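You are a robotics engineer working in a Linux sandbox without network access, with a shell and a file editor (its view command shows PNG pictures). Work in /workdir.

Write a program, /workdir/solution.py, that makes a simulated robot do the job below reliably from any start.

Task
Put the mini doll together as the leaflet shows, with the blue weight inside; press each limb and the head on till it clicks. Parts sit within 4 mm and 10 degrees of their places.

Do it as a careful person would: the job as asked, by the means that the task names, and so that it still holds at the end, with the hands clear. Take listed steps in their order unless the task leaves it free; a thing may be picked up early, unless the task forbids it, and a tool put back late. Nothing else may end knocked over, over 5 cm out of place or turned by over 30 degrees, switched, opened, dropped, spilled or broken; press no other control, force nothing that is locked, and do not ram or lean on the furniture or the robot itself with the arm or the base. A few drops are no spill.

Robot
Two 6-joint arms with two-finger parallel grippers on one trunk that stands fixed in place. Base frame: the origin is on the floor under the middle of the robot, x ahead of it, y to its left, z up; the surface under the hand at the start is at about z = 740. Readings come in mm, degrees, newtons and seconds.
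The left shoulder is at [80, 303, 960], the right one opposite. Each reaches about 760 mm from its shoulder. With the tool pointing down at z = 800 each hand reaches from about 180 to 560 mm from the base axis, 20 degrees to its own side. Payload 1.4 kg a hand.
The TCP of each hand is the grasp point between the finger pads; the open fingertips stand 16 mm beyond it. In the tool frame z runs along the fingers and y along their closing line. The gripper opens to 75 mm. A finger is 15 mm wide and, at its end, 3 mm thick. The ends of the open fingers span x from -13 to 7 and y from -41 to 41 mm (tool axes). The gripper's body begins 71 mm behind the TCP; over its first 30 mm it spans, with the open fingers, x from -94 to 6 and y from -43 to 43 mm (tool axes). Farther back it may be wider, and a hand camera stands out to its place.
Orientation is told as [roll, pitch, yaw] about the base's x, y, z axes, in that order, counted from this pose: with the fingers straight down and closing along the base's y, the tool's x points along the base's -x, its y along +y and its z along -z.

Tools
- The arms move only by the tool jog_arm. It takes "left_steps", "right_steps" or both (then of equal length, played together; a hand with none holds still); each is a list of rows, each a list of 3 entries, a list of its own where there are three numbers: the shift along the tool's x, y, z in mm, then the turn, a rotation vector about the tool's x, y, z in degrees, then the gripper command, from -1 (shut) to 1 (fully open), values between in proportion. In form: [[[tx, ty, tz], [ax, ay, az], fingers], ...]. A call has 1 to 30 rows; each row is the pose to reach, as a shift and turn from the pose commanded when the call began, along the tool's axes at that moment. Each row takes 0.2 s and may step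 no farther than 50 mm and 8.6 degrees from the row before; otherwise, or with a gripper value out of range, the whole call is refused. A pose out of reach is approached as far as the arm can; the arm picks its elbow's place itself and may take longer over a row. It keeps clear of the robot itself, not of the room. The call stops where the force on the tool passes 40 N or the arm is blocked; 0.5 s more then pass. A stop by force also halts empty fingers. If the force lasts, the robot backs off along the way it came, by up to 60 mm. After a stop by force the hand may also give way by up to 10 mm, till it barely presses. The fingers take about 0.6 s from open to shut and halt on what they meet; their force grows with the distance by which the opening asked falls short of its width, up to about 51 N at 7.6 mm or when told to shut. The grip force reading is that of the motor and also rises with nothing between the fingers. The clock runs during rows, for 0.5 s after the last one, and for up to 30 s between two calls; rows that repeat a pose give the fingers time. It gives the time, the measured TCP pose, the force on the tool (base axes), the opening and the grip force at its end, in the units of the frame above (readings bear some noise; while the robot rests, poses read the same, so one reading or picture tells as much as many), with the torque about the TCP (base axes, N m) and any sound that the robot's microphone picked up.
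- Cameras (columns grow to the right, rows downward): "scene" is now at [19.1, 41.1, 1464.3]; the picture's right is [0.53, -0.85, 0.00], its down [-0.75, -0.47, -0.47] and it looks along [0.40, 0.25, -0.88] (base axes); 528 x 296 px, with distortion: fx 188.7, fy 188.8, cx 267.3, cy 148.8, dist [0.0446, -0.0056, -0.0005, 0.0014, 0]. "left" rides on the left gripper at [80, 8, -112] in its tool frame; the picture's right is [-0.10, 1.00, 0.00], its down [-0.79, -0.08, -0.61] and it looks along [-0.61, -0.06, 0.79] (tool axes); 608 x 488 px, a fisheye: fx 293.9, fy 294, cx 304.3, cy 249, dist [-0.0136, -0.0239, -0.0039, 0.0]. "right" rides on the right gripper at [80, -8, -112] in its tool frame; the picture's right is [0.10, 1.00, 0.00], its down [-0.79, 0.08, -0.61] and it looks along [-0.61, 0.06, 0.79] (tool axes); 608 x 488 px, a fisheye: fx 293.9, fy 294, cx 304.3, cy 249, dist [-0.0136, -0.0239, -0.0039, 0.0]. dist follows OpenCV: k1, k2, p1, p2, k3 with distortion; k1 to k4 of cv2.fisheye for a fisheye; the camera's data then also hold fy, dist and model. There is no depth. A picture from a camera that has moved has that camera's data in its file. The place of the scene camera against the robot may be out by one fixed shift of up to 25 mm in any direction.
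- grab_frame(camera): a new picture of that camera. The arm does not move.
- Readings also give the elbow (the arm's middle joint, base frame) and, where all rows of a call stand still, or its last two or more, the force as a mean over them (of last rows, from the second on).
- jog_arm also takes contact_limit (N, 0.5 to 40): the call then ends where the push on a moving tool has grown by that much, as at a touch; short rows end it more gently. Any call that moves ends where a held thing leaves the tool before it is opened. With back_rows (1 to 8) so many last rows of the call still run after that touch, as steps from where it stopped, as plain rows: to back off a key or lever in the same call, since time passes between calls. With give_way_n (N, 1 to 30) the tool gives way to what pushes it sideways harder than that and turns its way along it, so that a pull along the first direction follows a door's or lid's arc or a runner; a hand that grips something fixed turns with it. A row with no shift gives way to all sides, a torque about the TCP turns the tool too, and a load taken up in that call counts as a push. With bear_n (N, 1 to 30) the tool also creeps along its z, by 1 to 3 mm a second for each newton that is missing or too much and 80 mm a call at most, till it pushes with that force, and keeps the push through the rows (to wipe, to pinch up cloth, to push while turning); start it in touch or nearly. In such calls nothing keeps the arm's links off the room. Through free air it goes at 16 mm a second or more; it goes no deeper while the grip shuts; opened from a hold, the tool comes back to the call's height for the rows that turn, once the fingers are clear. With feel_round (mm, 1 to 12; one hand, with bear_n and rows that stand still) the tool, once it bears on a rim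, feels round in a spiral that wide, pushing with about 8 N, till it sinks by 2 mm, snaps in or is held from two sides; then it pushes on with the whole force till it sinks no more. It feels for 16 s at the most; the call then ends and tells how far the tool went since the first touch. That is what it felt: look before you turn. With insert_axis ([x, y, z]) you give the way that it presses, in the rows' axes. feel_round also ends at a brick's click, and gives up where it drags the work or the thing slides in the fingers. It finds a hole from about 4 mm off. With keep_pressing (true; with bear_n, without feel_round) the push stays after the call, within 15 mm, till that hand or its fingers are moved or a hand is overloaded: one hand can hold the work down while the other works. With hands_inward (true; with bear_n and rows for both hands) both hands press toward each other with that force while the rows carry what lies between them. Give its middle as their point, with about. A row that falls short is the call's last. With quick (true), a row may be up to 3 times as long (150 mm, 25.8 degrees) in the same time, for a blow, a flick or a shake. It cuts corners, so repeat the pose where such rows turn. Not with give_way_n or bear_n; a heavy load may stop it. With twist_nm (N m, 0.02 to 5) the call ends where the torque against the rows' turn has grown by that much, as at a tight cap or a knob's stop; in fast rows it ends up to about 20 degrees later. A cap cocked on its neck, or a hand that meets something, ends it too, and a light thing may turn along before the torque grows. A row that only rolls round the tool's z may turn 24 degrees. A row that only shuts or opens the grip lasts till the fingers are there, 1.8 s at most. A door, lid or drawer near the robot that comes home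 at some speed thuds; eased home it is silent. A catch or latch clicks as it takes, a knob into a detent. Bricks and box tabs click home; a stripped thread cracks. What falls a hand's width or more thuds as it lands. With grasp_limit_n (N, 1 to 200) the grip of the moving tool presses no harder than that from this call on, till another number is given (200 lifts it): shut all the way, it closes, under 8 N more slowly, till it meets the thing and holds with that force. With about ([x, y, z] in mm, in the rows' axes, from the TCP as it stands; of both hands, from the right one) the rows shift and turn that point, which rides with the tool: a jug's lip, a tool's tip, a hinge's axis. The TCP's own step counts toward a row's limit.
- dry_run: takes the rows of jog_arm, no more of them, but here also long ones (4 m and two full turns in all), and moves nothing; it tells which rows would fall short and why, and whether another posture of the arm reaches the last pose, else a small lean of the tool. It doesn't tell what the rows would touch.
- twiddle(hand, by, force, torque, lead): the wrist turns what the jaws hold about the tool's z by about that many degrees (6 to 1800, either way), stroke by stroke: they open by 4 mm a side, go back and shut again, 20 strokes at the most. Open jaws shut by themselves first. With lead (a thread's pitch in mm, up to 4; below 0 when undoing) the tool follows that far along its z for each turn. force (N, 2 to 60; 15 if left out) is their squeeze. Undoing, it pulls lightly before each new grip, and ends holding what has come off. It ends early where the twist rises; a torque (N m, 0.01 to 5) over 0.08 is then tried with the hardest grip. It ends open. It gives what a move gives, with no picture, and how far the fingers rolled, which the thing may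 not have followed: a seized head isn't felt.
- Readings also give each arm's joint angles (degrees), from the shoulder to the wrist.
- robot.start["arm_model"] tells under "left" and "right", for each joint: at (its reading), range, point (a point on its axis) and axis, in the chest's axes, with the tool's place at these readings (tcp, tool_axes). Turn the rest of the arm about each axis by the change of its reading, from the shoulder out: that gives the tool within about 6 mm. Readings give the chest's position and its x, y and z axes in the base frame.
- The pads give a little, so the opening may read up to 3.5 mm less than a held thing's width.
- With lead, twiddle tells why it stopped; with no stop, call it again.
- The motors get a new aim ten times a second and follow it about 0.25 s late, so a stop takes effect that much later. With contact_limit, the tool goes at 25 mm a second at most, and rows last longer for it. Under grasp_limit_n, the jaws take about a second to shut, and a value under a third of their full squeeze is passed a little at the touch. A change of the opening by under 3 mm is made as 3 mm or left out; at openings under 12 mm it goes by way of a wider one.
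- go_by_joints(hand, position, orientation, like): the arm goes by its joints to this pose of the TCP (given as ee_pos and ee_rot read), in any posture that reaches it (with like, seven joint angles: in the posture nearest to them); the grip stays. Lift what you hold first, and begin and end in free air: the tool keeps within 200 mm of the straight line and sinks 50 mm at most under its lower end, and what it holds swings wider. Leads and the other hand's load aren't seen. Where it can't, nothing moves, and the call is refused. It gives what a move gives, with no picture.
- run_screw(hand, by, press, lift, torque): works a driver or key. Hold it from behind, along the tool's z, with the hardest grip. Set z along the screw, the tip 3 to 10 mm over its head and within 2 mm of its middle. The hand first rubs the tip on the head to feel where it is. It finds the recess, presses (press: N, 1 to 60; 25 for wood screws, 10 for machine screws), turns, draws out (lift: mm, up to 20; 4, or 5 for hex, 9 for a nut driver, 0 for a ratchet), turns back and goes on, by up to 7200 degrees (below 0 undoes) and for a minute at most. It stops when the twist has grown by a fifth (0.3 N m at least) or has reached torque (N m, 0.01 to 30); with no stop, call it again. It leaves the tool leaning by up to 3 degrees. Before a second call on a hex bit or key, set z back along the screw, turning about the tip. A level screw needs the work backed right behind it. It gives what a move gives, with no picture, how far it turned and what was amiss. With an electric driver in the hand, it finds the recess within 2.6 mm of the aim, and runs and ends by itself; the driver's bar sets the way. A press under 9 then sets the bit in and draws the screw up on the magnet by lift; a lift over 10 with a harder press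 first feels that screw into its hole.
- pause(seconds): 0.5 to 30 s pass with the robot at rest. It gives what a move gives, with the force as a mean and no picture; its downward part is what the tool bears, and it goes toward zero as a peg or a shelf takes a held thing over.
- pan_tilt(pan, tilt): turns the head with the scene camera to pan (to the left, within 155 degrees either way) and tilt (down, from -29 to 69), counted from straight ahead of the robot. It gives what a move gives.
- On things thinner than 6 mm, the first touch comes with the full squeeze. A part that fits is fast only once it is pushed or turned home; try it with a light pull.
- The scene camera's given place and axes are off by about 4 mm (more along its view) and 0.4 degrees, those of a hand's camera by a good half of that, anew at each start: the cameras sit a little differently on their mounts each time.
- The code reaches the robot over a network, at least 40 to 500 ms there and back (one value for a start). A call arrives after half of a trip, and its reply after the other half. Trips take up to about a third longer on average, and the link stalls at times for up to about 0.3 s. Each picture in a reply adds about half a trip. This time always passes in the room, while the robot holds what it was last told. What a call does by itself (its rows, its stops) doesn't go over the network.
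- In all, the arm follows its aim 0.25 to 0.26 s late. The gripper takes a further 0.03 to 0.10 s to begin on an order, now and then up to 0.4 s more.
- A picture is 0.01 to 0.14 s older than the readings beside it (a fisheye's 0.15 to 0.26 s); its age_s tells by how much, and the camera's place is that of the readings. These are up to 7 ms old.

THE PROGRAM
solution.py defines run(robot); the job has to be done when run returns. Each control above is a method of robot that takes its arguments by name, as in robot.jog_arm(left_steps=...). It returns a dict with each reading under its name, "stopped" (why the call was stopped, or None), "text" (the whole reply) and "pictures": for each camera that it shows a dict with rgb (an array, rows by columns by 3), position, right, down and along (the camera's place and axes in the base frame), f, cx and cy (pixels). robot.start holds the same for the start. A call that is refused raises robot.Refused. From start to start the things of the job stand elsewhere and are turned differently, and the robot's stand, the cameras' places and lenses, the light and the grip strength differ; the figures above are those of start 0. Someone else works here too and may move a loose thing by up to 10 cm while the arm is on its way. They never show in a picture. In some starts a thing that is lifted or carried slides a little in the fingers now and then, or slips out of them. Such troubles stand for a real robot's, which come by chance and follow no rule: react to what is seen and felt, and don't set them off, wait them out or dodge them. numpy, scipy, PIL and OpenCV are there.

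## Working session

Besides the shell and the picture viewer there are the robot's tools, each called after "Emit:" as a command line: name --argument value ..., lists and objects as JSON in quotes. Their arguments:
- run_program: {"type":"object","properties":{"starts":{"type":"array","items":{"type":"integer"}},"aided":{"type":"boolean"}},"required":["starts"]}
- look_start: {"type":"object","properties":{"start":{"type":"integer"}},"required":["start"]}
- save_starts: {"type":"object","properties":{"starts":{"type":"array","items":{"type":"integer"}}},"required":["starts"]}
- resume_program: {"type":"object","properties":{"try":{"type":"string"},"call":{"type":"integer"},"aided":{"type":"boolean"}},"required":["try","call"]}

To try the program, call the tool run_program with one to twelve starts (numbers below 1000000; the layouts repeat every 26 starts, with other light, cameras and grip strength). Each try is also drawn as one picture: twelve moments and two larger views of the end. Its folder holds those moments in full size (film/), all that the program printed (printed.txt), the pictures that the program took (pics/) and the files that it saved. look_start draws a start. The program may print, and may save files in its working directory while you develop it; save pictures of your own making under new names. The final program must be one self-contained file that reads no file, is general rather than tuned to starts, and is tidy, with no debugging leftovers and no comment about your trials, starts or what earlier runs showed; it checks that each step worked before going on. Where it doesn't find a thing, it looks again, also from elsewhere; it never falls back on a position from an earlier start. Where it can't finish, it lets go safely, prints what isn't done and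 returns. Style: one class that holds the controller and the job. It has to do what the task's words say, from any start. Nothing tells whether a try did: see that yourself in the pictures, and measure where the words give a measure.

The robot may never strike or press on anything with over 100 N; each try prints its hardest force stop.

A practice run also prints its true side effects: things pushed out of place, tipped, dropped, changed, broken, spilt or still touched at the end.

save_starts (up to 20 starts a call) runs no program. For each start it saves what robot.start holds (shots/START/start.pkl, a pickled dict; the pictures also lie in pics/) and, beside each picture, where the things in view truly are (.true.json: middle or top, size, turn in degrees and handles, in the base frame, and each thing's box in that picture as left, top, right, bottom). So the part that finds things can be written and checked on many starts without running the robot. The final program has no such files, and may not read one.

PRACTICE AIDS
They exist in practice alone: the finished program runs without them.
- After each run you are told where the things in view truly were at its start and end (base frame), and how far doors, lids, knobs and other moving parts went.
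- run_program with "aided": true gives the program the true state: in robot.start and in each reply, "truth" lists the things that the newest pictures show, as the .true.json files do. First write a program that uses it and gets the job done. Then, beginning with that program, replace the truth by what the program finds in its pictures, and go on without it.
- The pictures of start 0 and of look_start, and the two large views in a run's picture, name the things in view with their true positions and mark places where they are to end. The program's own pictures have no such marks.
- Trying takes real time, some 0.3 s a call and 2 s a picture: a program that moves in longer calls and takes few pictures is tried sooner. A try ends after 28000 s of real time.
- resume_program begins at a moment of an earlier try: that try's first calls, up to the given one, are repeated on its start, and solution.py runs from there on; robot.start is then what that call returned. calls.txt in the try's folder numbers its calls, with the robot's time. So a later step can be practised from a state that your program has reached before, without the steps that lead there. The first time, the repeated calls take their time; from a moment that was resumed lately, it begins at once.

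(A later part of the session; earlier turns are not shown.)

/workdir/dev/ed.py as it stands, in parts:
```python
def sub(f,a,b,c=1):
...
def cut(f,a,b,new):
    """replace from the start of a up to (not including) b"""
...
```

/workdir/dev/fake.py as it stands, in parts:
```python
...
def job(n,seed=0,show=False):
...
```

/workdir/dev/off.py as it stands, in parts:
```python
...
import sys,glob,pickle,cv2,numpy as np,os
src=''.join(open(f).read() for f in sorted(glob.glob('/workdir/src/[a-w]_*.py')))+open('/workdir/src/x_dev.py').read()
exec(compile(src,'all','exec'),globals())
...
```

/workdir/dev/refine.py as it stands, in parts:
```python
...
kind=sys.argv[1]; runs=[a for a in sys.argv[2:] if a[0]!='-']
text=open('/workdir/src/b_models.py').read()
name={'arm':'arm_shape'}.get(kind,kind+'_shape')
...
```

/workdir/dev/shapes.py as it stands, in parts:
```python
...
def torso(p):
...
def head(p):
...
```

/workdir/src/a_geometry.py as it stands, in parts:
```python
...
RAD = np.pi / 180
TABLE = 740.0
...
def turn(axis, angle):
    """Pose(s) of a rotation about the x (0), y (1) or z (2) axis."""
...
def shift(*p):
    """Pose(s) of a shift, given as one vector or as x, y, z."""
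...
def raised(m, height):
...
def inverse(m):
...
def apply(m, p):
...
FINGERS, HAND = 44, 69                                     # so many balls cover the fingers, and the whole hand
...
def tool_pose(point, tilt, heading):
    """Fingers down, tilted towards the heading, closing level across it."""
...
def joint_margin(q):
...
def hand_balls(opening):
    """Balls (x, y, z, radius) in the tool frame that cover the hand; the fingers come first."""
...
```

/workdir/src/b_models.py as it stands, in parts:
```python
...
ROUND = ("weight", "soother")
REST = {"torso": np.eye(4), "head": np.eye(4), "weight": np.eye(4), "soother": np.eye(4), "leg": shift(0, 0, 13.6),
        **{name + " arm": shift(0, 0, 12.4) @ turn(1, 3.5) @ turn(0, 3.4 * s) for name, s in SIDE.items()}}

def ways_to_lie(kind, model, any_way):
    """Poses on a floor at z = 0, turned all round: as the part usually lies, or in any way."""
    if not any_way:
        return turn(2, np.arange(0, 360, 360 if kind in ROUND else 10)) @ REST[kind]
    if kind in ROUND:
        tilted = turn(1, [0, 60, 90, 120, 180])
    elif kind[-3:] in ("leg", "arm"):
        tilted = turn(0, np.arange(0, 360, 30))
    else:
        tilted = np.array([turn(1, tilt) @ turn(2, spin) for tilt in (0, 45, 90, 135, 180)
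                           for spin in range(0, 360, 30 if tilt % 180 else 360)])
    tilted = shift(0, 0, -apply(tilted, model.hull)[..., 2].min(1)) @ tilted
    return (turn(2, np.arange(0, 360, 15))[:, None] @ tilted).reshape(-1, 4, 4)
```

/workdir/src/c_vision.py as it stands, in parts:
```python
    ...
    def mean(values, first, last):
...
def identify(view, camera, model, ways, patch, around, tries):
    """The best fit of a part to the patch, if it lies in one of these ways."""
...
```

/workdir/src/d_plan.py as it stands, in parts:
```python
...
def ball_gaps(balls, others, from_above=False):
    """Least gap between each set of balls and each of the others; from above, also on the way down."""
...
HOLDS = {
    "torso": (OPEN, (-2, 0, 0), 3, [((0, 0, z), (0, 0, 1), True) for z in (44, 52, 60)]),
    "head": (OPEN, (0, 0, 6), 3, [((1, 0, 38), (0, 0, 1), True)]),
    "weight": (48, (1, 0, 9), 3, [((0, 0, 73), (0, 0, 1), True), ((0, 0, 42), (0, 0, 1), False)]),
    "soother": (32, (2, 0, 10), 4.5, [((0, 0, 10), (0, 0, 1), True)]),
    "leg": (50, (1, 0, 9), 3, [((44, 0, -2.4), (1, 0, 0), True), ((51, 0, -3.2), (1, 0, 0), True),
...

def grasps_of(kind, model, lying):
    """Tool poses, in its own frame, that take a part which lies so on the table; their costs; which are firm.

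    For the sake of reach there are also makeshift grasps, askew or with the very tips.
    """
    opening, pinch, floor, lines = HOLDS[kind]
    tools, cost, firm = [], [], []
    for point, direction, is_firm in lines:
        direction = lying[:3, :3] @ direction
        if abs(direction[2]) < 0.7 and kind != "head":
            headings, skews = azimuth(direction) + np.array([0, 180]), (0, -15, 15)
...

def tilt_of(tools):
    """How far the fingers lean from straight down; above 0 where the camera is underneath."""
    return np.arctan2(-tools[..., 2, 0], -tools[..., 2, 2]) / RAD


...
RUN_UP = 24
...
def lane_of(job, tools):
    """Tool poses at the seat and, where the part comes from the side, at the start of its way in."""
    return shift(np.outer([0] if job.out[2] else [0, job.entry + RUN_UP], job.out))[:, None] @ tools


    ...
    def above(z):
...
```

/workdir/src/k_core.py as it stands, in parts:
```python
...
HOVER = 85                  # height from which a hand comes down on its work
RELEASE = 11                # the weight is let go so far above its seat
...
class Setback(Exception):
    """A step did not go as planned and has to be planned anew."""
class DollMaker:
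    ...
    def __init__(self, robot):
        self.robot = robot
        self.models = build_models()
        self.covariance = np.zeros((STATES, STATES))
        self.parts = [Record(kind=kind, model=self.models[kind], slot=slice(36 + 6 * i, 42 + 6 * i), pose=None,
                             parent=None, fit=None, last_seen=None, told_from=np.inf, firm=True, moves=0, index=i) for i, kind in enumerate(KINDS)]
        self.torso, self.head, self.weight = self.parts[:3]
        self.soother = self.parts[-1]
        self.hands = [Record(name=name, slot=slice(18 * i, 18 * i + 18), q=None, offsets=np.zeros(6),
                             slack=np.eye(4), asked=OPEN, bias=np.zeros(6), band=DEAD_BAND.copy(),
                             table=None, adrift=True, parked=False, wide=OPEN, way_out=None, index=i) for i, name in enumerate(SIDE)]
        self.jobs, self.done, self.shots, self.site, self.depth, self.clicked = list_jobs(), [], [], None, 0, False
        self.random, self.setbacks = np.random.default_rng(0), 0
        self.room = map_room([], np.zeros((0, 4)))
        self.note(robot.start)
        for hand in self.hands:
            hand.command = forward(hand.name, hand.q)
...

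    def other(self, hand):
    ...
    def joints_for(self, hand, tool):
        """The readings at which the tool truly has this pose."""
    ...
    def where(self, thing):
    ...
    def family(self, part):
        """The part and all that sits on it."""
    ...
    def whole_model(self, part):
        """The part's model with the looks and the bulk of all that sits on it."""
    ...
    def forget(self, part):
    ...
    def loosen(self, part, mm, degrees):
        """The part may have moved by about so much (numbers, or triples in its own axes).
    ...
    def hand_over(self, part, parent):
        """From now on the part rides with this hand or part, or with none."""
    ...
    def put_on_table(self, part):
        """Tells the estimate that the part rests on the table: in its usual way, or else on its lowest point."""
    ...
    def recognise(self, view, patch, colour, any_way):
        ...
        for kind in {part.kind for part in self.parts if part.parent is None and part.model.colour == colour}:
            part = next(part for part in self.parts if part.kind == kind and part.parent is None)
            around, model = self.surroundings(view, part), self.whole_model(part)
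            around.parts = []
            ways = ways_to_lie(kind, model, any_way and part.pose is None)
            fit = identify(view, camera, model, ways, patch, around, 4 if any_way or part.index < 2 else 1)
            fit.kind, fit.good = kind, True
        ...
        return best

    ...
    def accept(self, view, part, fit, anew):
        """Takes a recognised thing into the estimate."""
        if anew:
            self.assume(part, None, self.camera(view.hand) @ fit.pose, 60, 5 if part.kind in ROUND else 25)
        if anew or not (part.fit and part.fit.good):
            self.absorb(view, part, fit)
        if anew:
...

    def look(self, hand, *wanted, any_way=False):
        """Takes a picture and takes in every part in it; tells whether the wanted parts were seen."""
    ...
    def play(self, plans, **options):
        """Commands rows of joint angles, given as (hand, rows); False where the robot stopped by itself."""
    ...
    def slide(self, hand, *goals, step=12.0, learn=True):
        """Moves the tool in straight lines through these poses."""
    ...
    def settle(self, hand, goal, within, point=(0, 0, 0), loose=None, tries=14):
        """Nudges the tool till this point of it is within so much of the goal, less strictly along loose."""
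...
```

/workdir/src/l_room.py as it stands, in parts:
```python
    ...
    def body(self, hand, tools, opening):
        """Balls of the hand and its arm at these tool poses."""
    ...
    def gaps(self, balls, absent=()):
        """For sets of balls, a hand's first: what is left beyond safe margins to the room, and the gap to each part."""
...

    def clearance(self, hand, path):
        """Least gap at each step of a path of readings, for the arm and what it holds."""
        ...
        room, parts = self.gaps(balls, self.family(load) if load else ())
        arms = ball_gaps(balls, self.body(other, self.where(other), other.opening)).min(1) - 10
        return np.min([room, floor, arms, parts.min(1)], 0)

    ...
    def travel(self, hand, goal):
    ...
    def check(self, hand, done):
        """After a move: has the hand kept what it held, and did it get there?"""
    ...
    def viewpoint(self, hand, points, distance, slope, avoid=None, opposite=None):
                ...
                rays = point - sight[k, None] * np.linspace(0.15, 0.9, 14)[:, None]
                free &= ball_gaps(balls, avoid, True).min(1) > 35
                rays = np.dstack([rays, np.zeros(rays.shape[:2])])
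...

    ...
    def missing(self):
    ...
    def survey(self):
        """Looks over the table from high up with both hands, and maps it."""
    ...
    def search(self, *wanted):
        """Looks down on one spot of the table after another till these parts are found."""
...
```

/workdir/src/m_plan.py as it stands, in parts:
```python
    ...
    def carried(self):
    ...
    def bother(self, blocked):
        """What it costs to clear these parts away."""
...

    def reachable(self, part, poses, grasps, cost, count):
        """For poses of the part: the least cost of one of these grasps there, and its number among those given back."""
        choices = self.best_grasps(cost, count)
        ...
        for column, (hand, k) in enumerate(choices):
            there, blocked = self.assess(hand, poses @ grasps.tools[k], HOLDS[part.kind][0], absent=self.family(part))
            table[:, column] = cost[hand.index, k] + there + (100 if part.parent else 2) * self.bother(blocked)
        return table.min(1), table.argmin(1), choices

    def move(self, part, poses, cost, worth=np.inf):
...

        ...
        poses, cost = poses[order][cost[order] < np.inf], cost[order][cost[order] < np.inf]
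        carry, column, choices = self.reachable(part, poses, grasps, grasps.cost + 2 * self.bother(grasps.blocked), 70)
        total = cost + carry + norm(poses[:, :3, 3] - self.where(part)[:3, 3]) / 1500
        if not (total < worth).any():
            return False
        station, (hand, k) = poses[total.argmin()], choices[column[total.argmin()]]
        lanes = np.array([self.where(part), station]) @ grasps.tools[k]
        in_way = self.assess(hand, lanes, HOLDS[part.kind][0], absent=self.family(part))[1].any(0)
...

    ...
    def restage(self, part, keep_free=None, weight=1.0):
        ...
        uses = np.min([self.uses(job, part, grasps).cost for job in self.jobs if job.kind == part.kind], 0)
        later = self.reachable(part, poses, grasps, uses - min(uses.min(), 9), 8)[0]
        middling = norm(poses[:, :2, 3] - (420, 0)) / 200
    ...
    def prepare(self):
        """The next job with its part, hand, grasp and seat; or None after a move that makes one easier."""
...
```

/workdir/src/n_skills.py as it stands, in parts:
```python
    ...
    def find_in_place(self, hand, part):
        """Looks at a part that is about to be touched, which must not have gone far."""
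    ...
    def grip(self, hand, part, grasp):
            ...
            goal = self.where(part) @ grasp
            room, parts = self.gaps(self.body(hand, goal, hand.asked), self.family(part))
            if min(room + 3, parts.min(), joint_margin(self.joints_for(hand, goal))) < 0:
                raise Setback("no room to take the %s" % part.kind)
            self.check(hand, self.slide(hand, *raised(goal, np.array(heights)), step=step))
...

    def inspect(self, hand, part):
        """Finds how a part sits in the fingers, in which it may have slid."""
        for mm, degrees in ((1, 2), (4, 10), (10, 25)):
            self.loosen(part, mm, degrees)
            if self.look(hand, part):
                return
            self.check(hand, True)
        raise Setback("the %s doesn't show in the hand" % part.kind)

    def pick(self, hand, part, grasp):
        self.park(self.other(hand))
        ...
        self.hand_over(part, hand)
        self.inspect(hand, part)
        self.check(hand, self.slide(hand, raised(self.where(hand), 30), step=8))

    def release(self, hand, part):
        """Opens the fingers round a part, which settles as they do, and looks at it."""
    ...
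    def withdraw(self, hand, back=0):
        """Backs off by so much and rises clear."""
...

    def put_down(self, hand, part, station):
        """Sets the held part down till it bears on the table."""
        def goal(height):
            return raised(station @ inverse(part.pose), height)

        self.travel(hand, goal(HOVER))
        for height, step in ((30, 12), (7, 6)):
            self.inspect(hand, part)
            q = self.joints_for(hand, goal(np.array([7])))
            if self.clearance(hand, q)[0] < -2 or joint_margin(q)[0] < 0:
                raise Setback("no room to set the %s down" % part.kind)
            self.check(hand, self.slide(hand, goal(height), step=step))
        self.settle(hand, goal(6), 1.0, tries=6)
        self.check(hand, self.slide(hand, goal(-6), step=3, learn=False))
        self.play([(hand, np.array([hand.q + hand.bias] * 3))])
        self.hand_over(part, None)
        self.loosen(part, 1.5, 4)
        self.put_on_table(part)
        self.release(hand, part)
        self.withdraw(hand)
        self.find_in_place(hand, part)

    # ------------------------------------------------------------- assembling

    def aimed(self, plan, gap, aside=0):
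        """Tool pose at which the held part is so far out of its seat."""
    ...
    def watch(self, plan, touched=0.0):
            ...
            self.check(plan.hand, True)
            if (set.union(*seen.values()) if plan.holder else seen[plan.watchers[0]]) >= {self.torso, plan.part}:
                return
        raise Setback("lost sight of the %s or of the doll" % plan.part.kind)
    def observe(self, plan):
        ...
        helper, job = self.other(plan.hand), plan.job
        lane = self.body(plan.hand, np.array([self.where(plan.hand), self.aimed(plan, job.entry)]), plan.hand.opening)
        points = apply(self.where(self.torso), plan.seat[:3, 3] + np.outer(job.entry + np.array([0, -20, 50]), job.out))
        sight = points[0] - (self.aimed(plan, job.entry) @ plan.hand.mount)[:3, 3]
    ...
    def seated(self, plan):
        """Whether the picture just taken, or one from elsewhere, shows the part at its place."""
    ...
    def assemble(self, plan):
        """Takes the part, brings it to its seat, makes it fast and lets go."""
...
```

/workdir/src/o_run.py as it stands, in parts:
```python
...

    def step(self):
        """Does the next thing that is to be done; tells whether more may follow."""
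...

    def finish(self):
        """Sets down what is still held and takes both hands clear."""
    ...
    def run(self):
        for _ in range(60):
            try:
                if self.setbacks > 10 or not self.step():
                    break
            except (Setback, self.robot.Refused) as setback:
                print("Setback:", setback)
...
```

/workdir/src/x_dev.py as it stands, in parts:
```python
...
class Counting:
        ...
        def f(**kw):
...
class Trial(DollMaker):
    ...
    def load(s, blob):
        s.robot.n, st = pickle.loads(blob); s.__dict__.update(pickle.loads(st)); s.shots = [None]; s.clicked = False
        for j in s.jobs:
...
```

View /workdir/tmp/a.png

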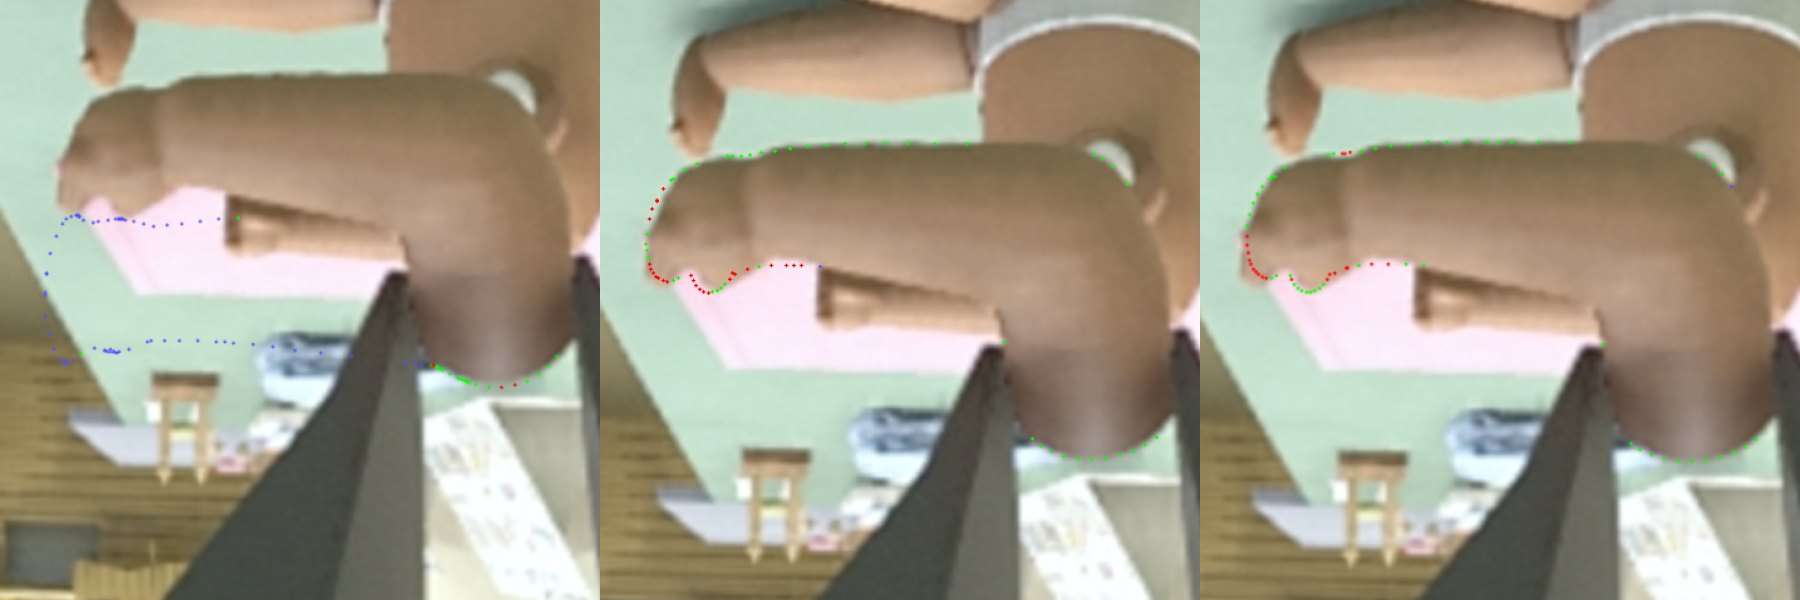

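```bash
cd /workdir/dev; export OMP_NUM_THREADS=1 OPENBLAS_NUM_THREADS=1; cat > /tmp/e1.py <<'EOF'
from ed import *
sub('d_plan.py','''def tilt_of(tools):''','''def landings_of(kind, hull, grasps, lying):
    """For each grasp: the best pose of the tool for setting the part down, in the frame of the settled part, and its cost.

    Where the usual way is out of the hand's reach, the part is tipped so that it settles by itself,
    or else left in a way from which it can be taken anew.
    """
    rest, balls = REST[kind], hand_balls(HOLDS[kind][0])
    ways = np.concatenate([np.broadcast_to(np.array([rest, lying])[:, None], (2,) + grasps.shape),
                           tool_pose((0, 0, 0), np.arange(-56, 73, 4), 0)[:, None] @ inverse(grasps)])
    turned = ways @ inverse(rest)
    ways = turn(2, -np.arctan2(turned[..., 1, 0] - turned[..., 0, 1], turned[..., 0, 0] + turned[..., 1, 1]) / RAD) @ ways
    ways[..., :2, 3] = (apply(rest, hull.mean(0)) - ways[..., :3, :3] @ hull.mean(0))[..., :2]
    ways[..., 2, 3] = -(ways[..., 2, :3] @ hull[::3].T).min(-1)
    ways[0] = rest
    tipped = np.arccos(np.clip(turned[..., 2, 2], -1, 1)) / RAD
    cost = np.where(tipped < SETTLES[kind], 0.3 + tipped / 25, 7 + tipped / 90)
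    cost[(ways[..., 2, 0] > 0.997) & (kind == "leg")] = 3
    cost[0], cost[1] = 0, np.minimum(cost[1], 6)
    tools = ways @ grasps
    heights = tools[..., 2, :3] @ balls[:, :3].T + tools[..., 2, 3:] - balls[:, 3]
    cost[(heights[..., :FINGERS].min(-1) < 1) | (heights[..., FINGERS:].min(-1) < 4) | (tools[..., 2, 2] > -0.25)] = np.inf
    cost += 2 * np.clip(np.abs(tools[..., 2, 1]) - 0.2, 0, 1)
    return inverse(rest) @ tools[cost.argmin(0), np.arange(len(grasps))], cost.min(0)


def tilt_of(tools):''')
sub('d_plan.py','''

def grasps_of(''','''SETTLES = {"torso": 15, "head": 15, "weight": 6, "soother": 50, "leg": 45, "left arm": 84, "right arm": 84}


def grasps_of(''')
sub('d_plan.py','''    """Tool poses at the seat and, where the part comes from the side, at the start of its way in."""
    return shift(np.outer([0] if job.out[2] else [0, job.entry + RUN_UP], job.out))[:, None] @ tools''','''    """Tool poses at the seat and at the start of the way in, as far as that isn't just above."""
    return shift(np.outer(np.unique([0, max(job.entry + RUN_UP - 70 * job.out[2], 0)]), job.out))[:, None] @ tools''')
cut('b_models.py','def ways_to_lie(',None,'''def ways_to_lie(kind, model, any_way):
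    """Poses on a floor at z = 0, turned all round: as the part usually lies, or in any way."""
    if not any_way:
        return turn(2, np.arange(0, 360, 360 if kind in ROUND else 10)) @ REST[kind]
    if kind in ROUND:
        tilted = turn(1, [0, 90] if kind == "weight" else [0, 113, 180])
    elif kind[-3:] in ("leg", "arm"):
        tilted = np.vstack([turn(0, np.arange(0, 360, 30)), turn(1, [-90])])
    else:
        tilted = np.array([turn(1, tilt) @ turn(2, spin) for tilt in (0, 45, 90, 135, 180)
                           for spin in range(0, 360, 30 if tilt % 180 else 360)])
    tilted = shift(0, 0, -apply(tilted, model.hull)[..., 2].min(1)) @ tilted
    return (turn(2, np.arange(0, 360, 15))[:, None] @ tilted).reshape(-1, 4, 4)
''')
sub('k_core.py','''            part = next(part for part in self.parts if part.kind == kind and part.parent is None)
''','''            part = min((p for p in self.parts if p.kind == kind and p.parent is None), key=lambda p: p.pose is not None)
            fallen = part.pose is None and (any_way or part.last_seen is not None)
''')
sub('k_core.py','''            ways = ways_to_lie(kind, model, any_way and part.pose is None)
            fit = identify(view, camera, model, ways, patch, around, 4 if any_way or part.index < 2 else 1)''','''            ways = ways_to_lie(kind, model, fallen)
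            fit = identify(view, camera, model, ways, patch, around, 4 if fallen or any_way or part.index < 2 else 1)''')
sub('k_core.py','''        if anew:
            self.put_on_table(part)
''','''        if anew:
            self.put_on_table(part)
            self.shaken |= part is self.torso
''')
sub('k_core.py','self.random, self.setbacks = np.random.default_rng(0), 0','self.random, self.setbacks, self.shaken = np.random.default_rng(0), 0, False')
# planner
sub('m_plan.py','''    def reachable(self, part, poses, grasps, cost, count):
        """For poses of the part: the least cost of one of these grasps there,''','''    def reachable(self, part, poses, grasps, cost, count):
        """For poses of the part: the least cost of one of these grasps there,''')
sub('m_plan.py','poses @ grasps.tools[k], HOLDS[part.kind][0], absent=self.family(part))\n            table','poses @ grasps[k], HOLDS[part.kind][0], absent=self.family(part))\n            table')
sub('m_plan.py','''        carry, column, choices = self.reachable(part, poses, grasps, grasps.cost + 2 * self.bother(grasps.blocked), 70)
''','''        landings, awkward = landings_of(part.kind, self.whole_model(part).hull, grasps.tools, self.where(part))
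        awkward = awkward + grasps.cost + 2 * self.bother(grasps.blocked)
        carry, column, choices = self.reachable(part, poses, landings, awkward, 70)
''')
sub('m_plan.py','''        station, (hand, k) = poses[total.argmin()], choices[column[total.argmin()]]
''','''        hand, k = choices[column[total.argmin()]]
        station = poses[total.argmin()] @ landings[k] @ inverse(grasps.tools[k])
''')
sub('m_plan.py','later = self.reachable(part, poses, grasps, uses','later = self.reachable(part, poses, grasps.tools, uses')
# room
sub('l_room.py','''        arms = ball_gaps(balls, self.body(other, self.where(other), other.opening)).min(1) - 10''','''        arms = arm_gaps(balls, self.body(other, self.where(other), other.opening)) - 10''')
sub('l_room.py','''                free &= ball_gaps(balls, avoid, True).min(1) > 35''','''                free &= arm_gaps(balls, avoid, True) > 40 + 8 * min(self.setbacks, 5)''')
sub('d_plan.py','''

TILTS = ''','''

def arm_gaps(balls, others, from_above=False):
    """Least gap between the balls of two hands with their arms, which the robot keeps farther apart."""
    balls, others = (b + (0, 0, 0, 20) * (b[..., 3:] > 40) for b in (balls, others))
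    return ball_gaps(balls, others, from_above).min(-1)


TILTS = ''')
sub('l_room.py','''    def clearance(self''','''    def fits(self, hand, tools, opening, absent):
        """Whether the hand can go to these poses, with nothing to spare."""
        room, parts = self.gaps(self.body(hand, tools, opening), absent)
        return min(room.min() + 3, parts.min() + 1, joint_margin(self.joints_for(hand, tools)).min()) > 0

    def clearance(self''')
# skills
sub('n_skills.py','''            room, parts = self.gaps(self.body(hand, goal, hand.asked), self.family(part))
            if min(room + 3, parts.min(), joint_margin(self.joints_for(hand, goal))) < 0:
''','''            if not self.fits(hand, goal, hand.asked, self.family(part)):
''')
cut('n_skills.py','    def inspect(','    def pick(','''    def inspect(self, hand, part):
        """Finds how a part sits in the fingers, in which it may have slid; tells whether it shows."""
        for mm, degrees in ((1, 3), (4, 12), (7, 30)):
            self.loosen(part, mm, degrees)
            if self.look(hand, part):
                return True
            self.check(hand, True)
        return False

''')
cut('n_skills.py','    def put_down(','    # ------------------------------------------------------------- assembling','''    def put_down(self, hand, part, station):
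        """Sets the held part down till it bears on the table."""
        def goal(height):
            return raised(station @ inverse(part.pose), height)

        self.travel(hand, goal(HOVER))
        for height, step in ((30, 12), (7, 6)):
            self.inspect(hand, part)
            if not self.fits(hand, goal(0), hand.opening, self.family(part)):
                raise Setback("no room to set the %s down" % part.kind)
            self.check(hand, self.slide(hand, goal(height), step=step))
        self.settle(hand, goal(6), 1.0, tries=6)
        self.check(hand, self.slide(hand, goal(-6), step=3, learn=False))
        self.play([(hand, np.array([hand.q + hand.bias] * 3))])
        self.hand_over(part, None)
        self.loosen(part, 1.5, 4)
        self.put_on_table(part)
        self.release(hand, part)
        self.withdraw(hand)
        self.loosen(part, 1, 2)
        self.find_in_place(hand, part)

''')
sub('n_skills.py','''            if (set.union(*seen.values()) if plan.holder else seen[plan.watchers[0]]) >= {self.torso, plan.part}:
''','''            together = plan.holder or plan.part is self.soother
            if (set.union(*seen.values()) if together else seen[plan.watchers[0]]) >= {self.torso, plan.part}:
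''')
sub('n_skills.py','''        lane = self.body(plan.hand, np.array([self.where(plan.hand), self.aimed(plan, job.entry)]), plan.hand.opening)
''','''        lane = [self.where(plan.hand), self.aimed(plan, job.entry), raised(self.aimed(plan, 0), HOVER)]
        lane = self.body(plan.hand, np.array(lane), plan.hand.opening)
''')
sub('n_skills.py','''        self.inspect(hand, part)
        self.find_in_place(hand, self.torso)
''','''        shows = self.inspect(hand, part)
        self.find_in_place(hand, self.torso)
        lane = lane_of(job, self.aimed(plan, job.stop)[None], self.where(self.torso))
        if not (shows and self.fits(hand, lane, hand.opening, [part]) and tilt_of(lane[0]) > job.tilts[0] - 6):
            part.firm = False
            raise Setback("the %s has slid in the fingers" % part.kind)
''')
sub('n_skills.py','lane = lane_of(job, self.aimed(plan, job.stop)[None], self.where(self.torso))','lane = np.array([self.aimed(plan, gap) for gap in (RELEASE * (part is self.weight), job.entry + RUN_UP)])')
cut('o_run.py','    def step(self)','    def finish(','''    def review(self):
        """Looks whether all that shows on the doll is still at its place; what isn't is to be done again."""
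        for plan in self.done[::-1]:
            hidden = plan.part is self.weight and self.head.parent is self.torso
            if not (hidden or self.seated(plan)):
                if self.torso.pose is None:
                    return
                self.done.remove(plan)
                self.jobs = sorted(self.jobs + [plan.job], key=lambda job: job.rank)
                self.forget(plan.part)
        self.shaken = False

    def step(self):
        """Does the next thing that is to be done."""
        if not self.shots:
            self.survey()
        elif self.missing():
            if not self.search(*self.missing()):
                self.setbacks += 4
                raise Setback("not found: " + ", ".join(part.kind for part in self.missing()))
        elif self.shaken and self.where(self.torso)[2, 2] > 0.95 and not self.carried():
            self.review()
        else:
            plan = self.prepare()
            if plan:
                self.assemble(plan)
                self.setbacks, self.shaken = 0, not self.jobs

''')
sub('o_run.py','''        for _ in range(60):
            try:
                if self.setbacks > 10 or not self.step():
                    break
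''','''        for _ in range(120):
            if self.setbacks > 14 or not (self.jobs or self.shaken):
                break
            try:
                self.step()
''')
sub('x_dev.py',"s.shots = [None]; s.clicked = False","s.shots = [None]; s.clicked = False; s.__dict__.setdefault('shaken', False)")
EOF
python3 -c "exec(open('/tmp/e1.py').read())"; time python3 fake.py 0 1 2 9 21 25 | sort -n
```

```text
 0  11s moves 2 left 0 | R:torso(24)>493,-74,-168 L:weight(40)*39 R:leg(48)*47 L:leg(48)*48 L:rarm(48)*44 L:larm(32)>372,73,-106 R:larm(48)*44 L:head(40)*39 L:soother(-24)*65
 1  16s moves 4 left 0 | L:torso(24)>490,132,178 L:weight(16)*16 R:leg(48)*47 R:leg(32)>563,-66,-178 L:leg(48)*48 L:rarm(48)*44 L:larm(24)>464,-4,-66 R:larm(48)*44 R:head(44)*43 L:soother(40)>448,-35,-58 R:soother(-24)*66
 2  15s moves 5 left 0 | L:torso(24)>458,206,-178 L:weight(40)*40 L:leg(44)*43 CLOSE-0[r 9/12 room93 weight34 arms10] L:leg(24)>535,147,-140 R:leg(48)*48 R:larm(24)>644,-121,-115 R:larm(48)*44 L:rarm(32)>637,74,117 L:rarm(48)*43*44 R:head(24)>428,-62,135 L:head(16)*15 L:soother(-24)*66
 9  11s moves 4 left 0 | R:torso(24)>520,-111,-176 R:weight(24)*23 L:leg(48)*47 R:head(24)>543,-332,128 R:leg(48)*47 L:rarm(48)*44 R:larm(32)>617,-224,-151 R:larm(48)*43*44 R:head(24)*22 L:soother(40)>557,92,60 L:soother(-24)*65
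21   8s moves 3 left 0 | L:weight(24)*24 L:leg(48)*48 R:leg(48)*48 R:larm(48)>636,-42,-121 R:larm(48)*44 L:rarm(40)>618,185,106 L:rarm(48)*44 R:head(40)*40 R:soother(44)>482,-44,-44 R:soother(-24)*65
25  10s moves 2 left 0 | R:torso(24)>473,-161,-175 L:weight(44)*44 L:leg(48)*48 R:leg(48)*47 L:rarm(48)*44 R:larm(32)>582,-5,-100 R:larm(48)*44 R:head(40)*40 L:soother(-24)*66
real	0m37.477s
user	1m9.608s
sys	0m1.299s
```

```bash
cd /workdir/dev; export OMP_NUM_THREADS=1 OPENBLAS_NUM_THREADS=1; cat > fall.py <<'EOF'
from fake import *
import fake
CASES={'weight':(2,turn(1,90)),'leg':(3,turn(0,100)),'arm':(5,turn(0,180)),'head':(1,turn(1,-100)@turn(2,40)),'torso':(0,turn(1,-90)),'soother':(7,turn(1,113))}
class Fallen(Fake):
    def setup(s,n,seed=0):
        super().setup(n,seed); k,R=CASES[CASE[0]]; p=s.parts[k]; m=apply(p.pose,p.model.middle)
        P=turn(2,s.random.uniform(0,360)+n*50)@R; P=shift(*(m-apply(P,p.model.middle))[:2],TABLE-apply(P,p.model.hull)[:,2].min())@P; p.pose=P
    def put_on_table(s,part):
        P=s.where(part); Q=P@inverse(REST[part.kind]); a=np.arccos(min(Q[2,2],1))/RAD
        if a>1: s.log[-1]+='(tip%d)'%a
        if a<SETTLES[part.kind]+1: part.pose=shift(P[0,3],P[1,3],TABLE)@turn(2,np.arctan2(Q[1,0]-Q[0,1],Q[0,0]+Q[1,1])/RAD)@REST[part.kind]
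    def find_in_place(s,hand,part): pass
fake.Fake=Fallen; CASE=[None]
def j(a):
    CASE[0]=a[0]; import io,contextlib; f=io.StringIO()
    with contextlib.redirect_stdout(f): s=job(a[1])
    key={'arm':'larm'}.get(a[0],a[0]); print(a[0],f.getvalue().split('|')[0],*[l for l in s.log if key in l or 'SETB' in l],flush=True)
from multiprocessing import Pool
Pool(2).map(j,[(c,n) for c in sys.argv[1].split(',') for n in map(int,sys.argv[2:])],1)
EOF
time python3 fall.py weight,leg,arm,head,torso,soother 0 3 7 13 22
```

```text
weight  0  16s moves 3 left 0  L:weight(24)>338,103,47 R:weight(16)*15
weight  7   5s moves 1 left 7  SETBACK no way to move the weight
weight  3  25s moves 5 left 0  L:weight(-16)>379,211,-62 L:weight(16)*15
weight 22   8s moves 1 left 7  SETBACK no way to move the weight
weight 13  21s moves 7 left 0  L:weight(48)>470,30,46 R:weight(24)*23
leg  0  20s moves 4 left 0  R:leg(48)*48 L:leg(32)>392,300,60(tip90) L:leg(-16)>394,286,127(tip18) L:leg(48)*47
leg  3  28s moves 6 left 0  L:leg(16)>297,155,-76(tip100) L:leg(24)>329,-86,-92 R:leg(48)*47 R:leg(32)>356,-82,-39(tip90) R:leg(52)>296,-100,110 L:leg(44)*43
leg  7  20s moves 7 left 0  R:leg(48)*48 L:leg(32)>474,256,62(tip90) L:leg(-8)>510,245,-127(tip26) L:leg(48)*48
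leg 13  18s moves 7 left 0  R:leg(48)*47 L:leg(32)>484,131,61(tip90) L:leg(0)>496,138,91(tip30) L:leg(48)*48
leg 22  23s moves 7 left 0  L:leg(48)*48 L:leg(32)>428,42,42(tip90) R:leg(40)>466,25,146(tip15) R:leg(48)*47
arm  0  13s moves 3 left 3  L:larm(48)>285,-89,-31 SETBACK no room to set the left arm down
arm  7  10s moves 2 left 4  SETBACK no way to move the left arm
arm  3  23s moves 5 left 0  R:larm(48)>357,-159,127(tip80) R:larm(48)*44
arm 13  13s moves 5 left 0  R:larm(48)>586,-235,-155(tip80) R:larm(48)*44
arm 22  13s moves 3 left 1  R:larm(44)>484,-317,-177(tip83) R:larm(48)*44 SETBACK the soother has slid in the fingers
head  0  13s moves 3 left 0  L:head(-32)>385,103,-114(tip14) R:head(16)*16
head  3  21s moves 5 left 0  R:head(52)>304,-160,161 L:head(16)*16
head  7  16s moves 7 left 0  R:head(44)>454,-73,-130(tip99) R:head(40)>482,-106,176(tip8) L:head(32)*32
head 13  24s moves 14 left 0  R:head(40)>588,-251,-138(tip100) R:head(32)>564,-212,-145(tip100) R:head(24)>519,-225,-68(tip100) R:head(24)>467,-231,-64(tip100) R:head(24)>437,-269,-52(tip100) R:head(24)>462,-229,-147(tip100) R:head(-32)>483,-248,-62(tip8) R:head(32)*31
head 22  23s moves 9 left 0  R:head(44)>470,14,-53(tip99) R:head(24)>453,-30,-7(tip99) R:head(24)>401,-32,-81(tip99) R:head(24)>387,-10,-109(tip100) L:head(24)>391,-38,-46(tip100) L:head(-24)*78
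torso  0  11s moves 2 left 0  L:torso(32)>463,-90,-162
torso  3  23s moves 5 left 0  L:torso(40)>377,83,-140 L:torso(24)>465,129,-174
torso  7  42s moves 24 left 7  L:torso(24)>491,82,-178(tip90) L:torso(24)>477,64,16(tip90) L:torso(24)>470,73,-2(tip90) L:torso(24)>515,77,3(tip90) L:torso(24)>490,52,9(tip90) L:torso(24)>475,64,0(tip90) L:torso(24)>474,81,-3(tip90) L:torso(24)>471,77,-7(tip90) L:torso(24)>493,79,0(tip90) L:torso(24)>497,74,4(tip90) R:torso(44)>465,-123,6(tip90) R:torso(24)>471,-151,6(tip90) R:torso(24)>464,-134,9(tip90) R:torso(24)>471,-146,5(tip90) R:torso(24)>467,-169,1(tip90) R:torso(24)>478,-168,4(tip90) R:torso(24)>486,-142,4(tip90) R:torso(24)>476,-131,4(tip90) R:torso(24)>481,-158,-1(tip90) R:torso(24)>463,-157,-3(tip90) R:torso(24)>471,-164,2(tip90) R:torso(24)>463,-180,-2(tip90) R:torso(24)>497,-138,3(tip90) R:torso(24)>478,-140,5(tip90)
torso 13  58s moves 24 left 7  L:torso(24)>465,-22,179(tip89) R:torso(24)>471,-82,-171(tip89) R:torso(24)>474,-99,-95(tip89) R:torso(24)>471,-113,136(tip90) R:torso(24)>462,-93,-2(tip90) R:torso(24)>468,-106,-6(tip90) R:torso(24)>478,-100,11(tip90) R:torso(24)>501,-83,-6(tip90) R:torso(24)>493,-78,-8(tip90) R:torso(24)>493,-34,2(tip90) R:torso(24)>468,-13,1(tip90) R:torso(24)>487,-26,-33(tip90) R:torso(24)>491,-36,-15(tip90) R:torso(24)>473,-36,-25(tip90) R:torso(24)>491,-29,-23(tip90) R:torso(24)>471,-15,-40(tip90) R:torso(24)>480,-22,-40(tip90) R:torso(24)>486,-29,-34(tip90) R:torso(24)>477,-32,-21(tip90) R:torso(24)>490,-20,-36(tip90) R:torso(24)>486,-36,-29(tip90) R:torso(24)>487,-26,-33(tip90) R:torso(24)>475,-14,-43(tip90) R:torso(24)>475,-14,-39(tip90)
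soother  0  13s moves 3 left 0  R:soother(48)>329,110,143(tip28) L:soother(-24)*65
soother  3  22s moves 5 left 0  R:soother(-32)>296,-292,64(tip28) R:soother(-24)*65
soother  7  12s moves 4 left 0  R:soother(48)*24
torso 22  85s moves 24 left 7  R:torso(24)>450,-199,-176(tip90) R:torso(24)>454,-161,-7(tip90) R:torso(24)>441,-154,-1(tip90) R:torso(24)>434,-144,0(tip90) R:torso(24)>428,-131,4(tip90) R:torso(24)>427,-115,-8(tip90) R:torso(24)>418,-69,-12(tip90) R:torso(24)>424,-82,1(tip90) R:torso(24)>441,-76,-3(tip90) R:torso(24)>426,-57,-1(tip90) R:torso(24)>416,-75,-7(tip90) R:torso(24)>420,-106,-13(tip90) R:torso(24)>420,-83,-14(tip90) R:torso(24)>419,-62,-18(tip90) R:torso(24)>413,-58,-15(tip90) L:torso(24)>419,-41,-24(tip90) R:torso(24)>417,-3,-13(tip90) R:torso(24)>431,28,-35(tip90) L:torso(24)>421,47,-2(tip90) R:torso(24)>426,-8,8(tip90) R:torso(24)>417,-4,-7(tip90) L:torso(24)>417,-16,-15(tip90) R:torso(24)>416,0,-5(tip90) L:torso(24)>426,-27,12(tip90)
soother 13  12s moves 4 left 1  SETBACK no way to move the doll
soother 22  15s moves 4 left 1  SETBACK no way to move the soother
real	5m30.033s
user	10m34.164s
sys	0m7.490s
```

```bash
cd /workdir; ls; wc -l src/*.py; cat build.sh; cat resume.sh; ls dev; ls runs 2>/dev/null | tail
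```

```text
build.sh
dbg
dev
old
pics
resume.sh
runs
shots
solution.py
src
start0
tmp
   213 src/a_geometry.py
   202 src/b_models.py
   299 src/c_vision.py
   167 src/d_plan.py
    37 src/e12.py
    74 src/e9.py
   473 src/k_core.py
   196 src/l_room.py
   240 src/m_plan.py
   239 src/n_skills.py
    76 src/o_run.py
   120 src/x_dev.py
    22 src/x_e.py
     3 src/z_blob.py
  2361 total
#!/bin/sh
cd /workdir/src; cat [a-w]_*.py "$@" > ../solution.py
#!/bin/sh
# resume.sh RUN STATE files...
r=$(ls -d runs/$1* | head -1); f=$(find $r -name "$2.pkl" | head -1); shift; shift
python3 -c "import base64,zlib;print('\nimport base64,zlib\nBLOB=zlib.decompress(base64.b64decode(%r))'%base64.b64encode(zlib.compress(open('$f','rb').read())).decode())" > src/z_blob.py
./build.sh x_dev.py z_blob.py "$@"
ba.py
base.py
e1.py
e2.py
e3.py
e4.py
e5.py
e6.py
ed.py
eng.py
fake.py
fall.py
fl.py
off.py
ov.py
p.sh
q.sh
raw.py
refine.py
reg.py
rooms.py
sf2.py
shapefit.py
shapes.py
show.py
sv.py
t1.py
t10.py
t11.py
t12.py
t13.py
t14.py
t15.py
t16.py
t17.py
t18.py
t19.py
t2.py
t20.py
t21.py
t22.py
t23.py
t24.py
t25.py
t26.py
t27.py
t3.py
t4.py
t40.py
t41.py
t42.py
t43.py
t44.py
t45.py
t46.py
t47.py
t5.py
t50.py
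t51.py
t52.py
t53.py
t54.py
t55.py
t56.py
t6.py
t7.py
t8.py
t9.py
vis.py
035_start10
036_start0
036_start1
036_start16
036_start24
036_start4
036_start8
037_start24
038_start24
039_start0
```

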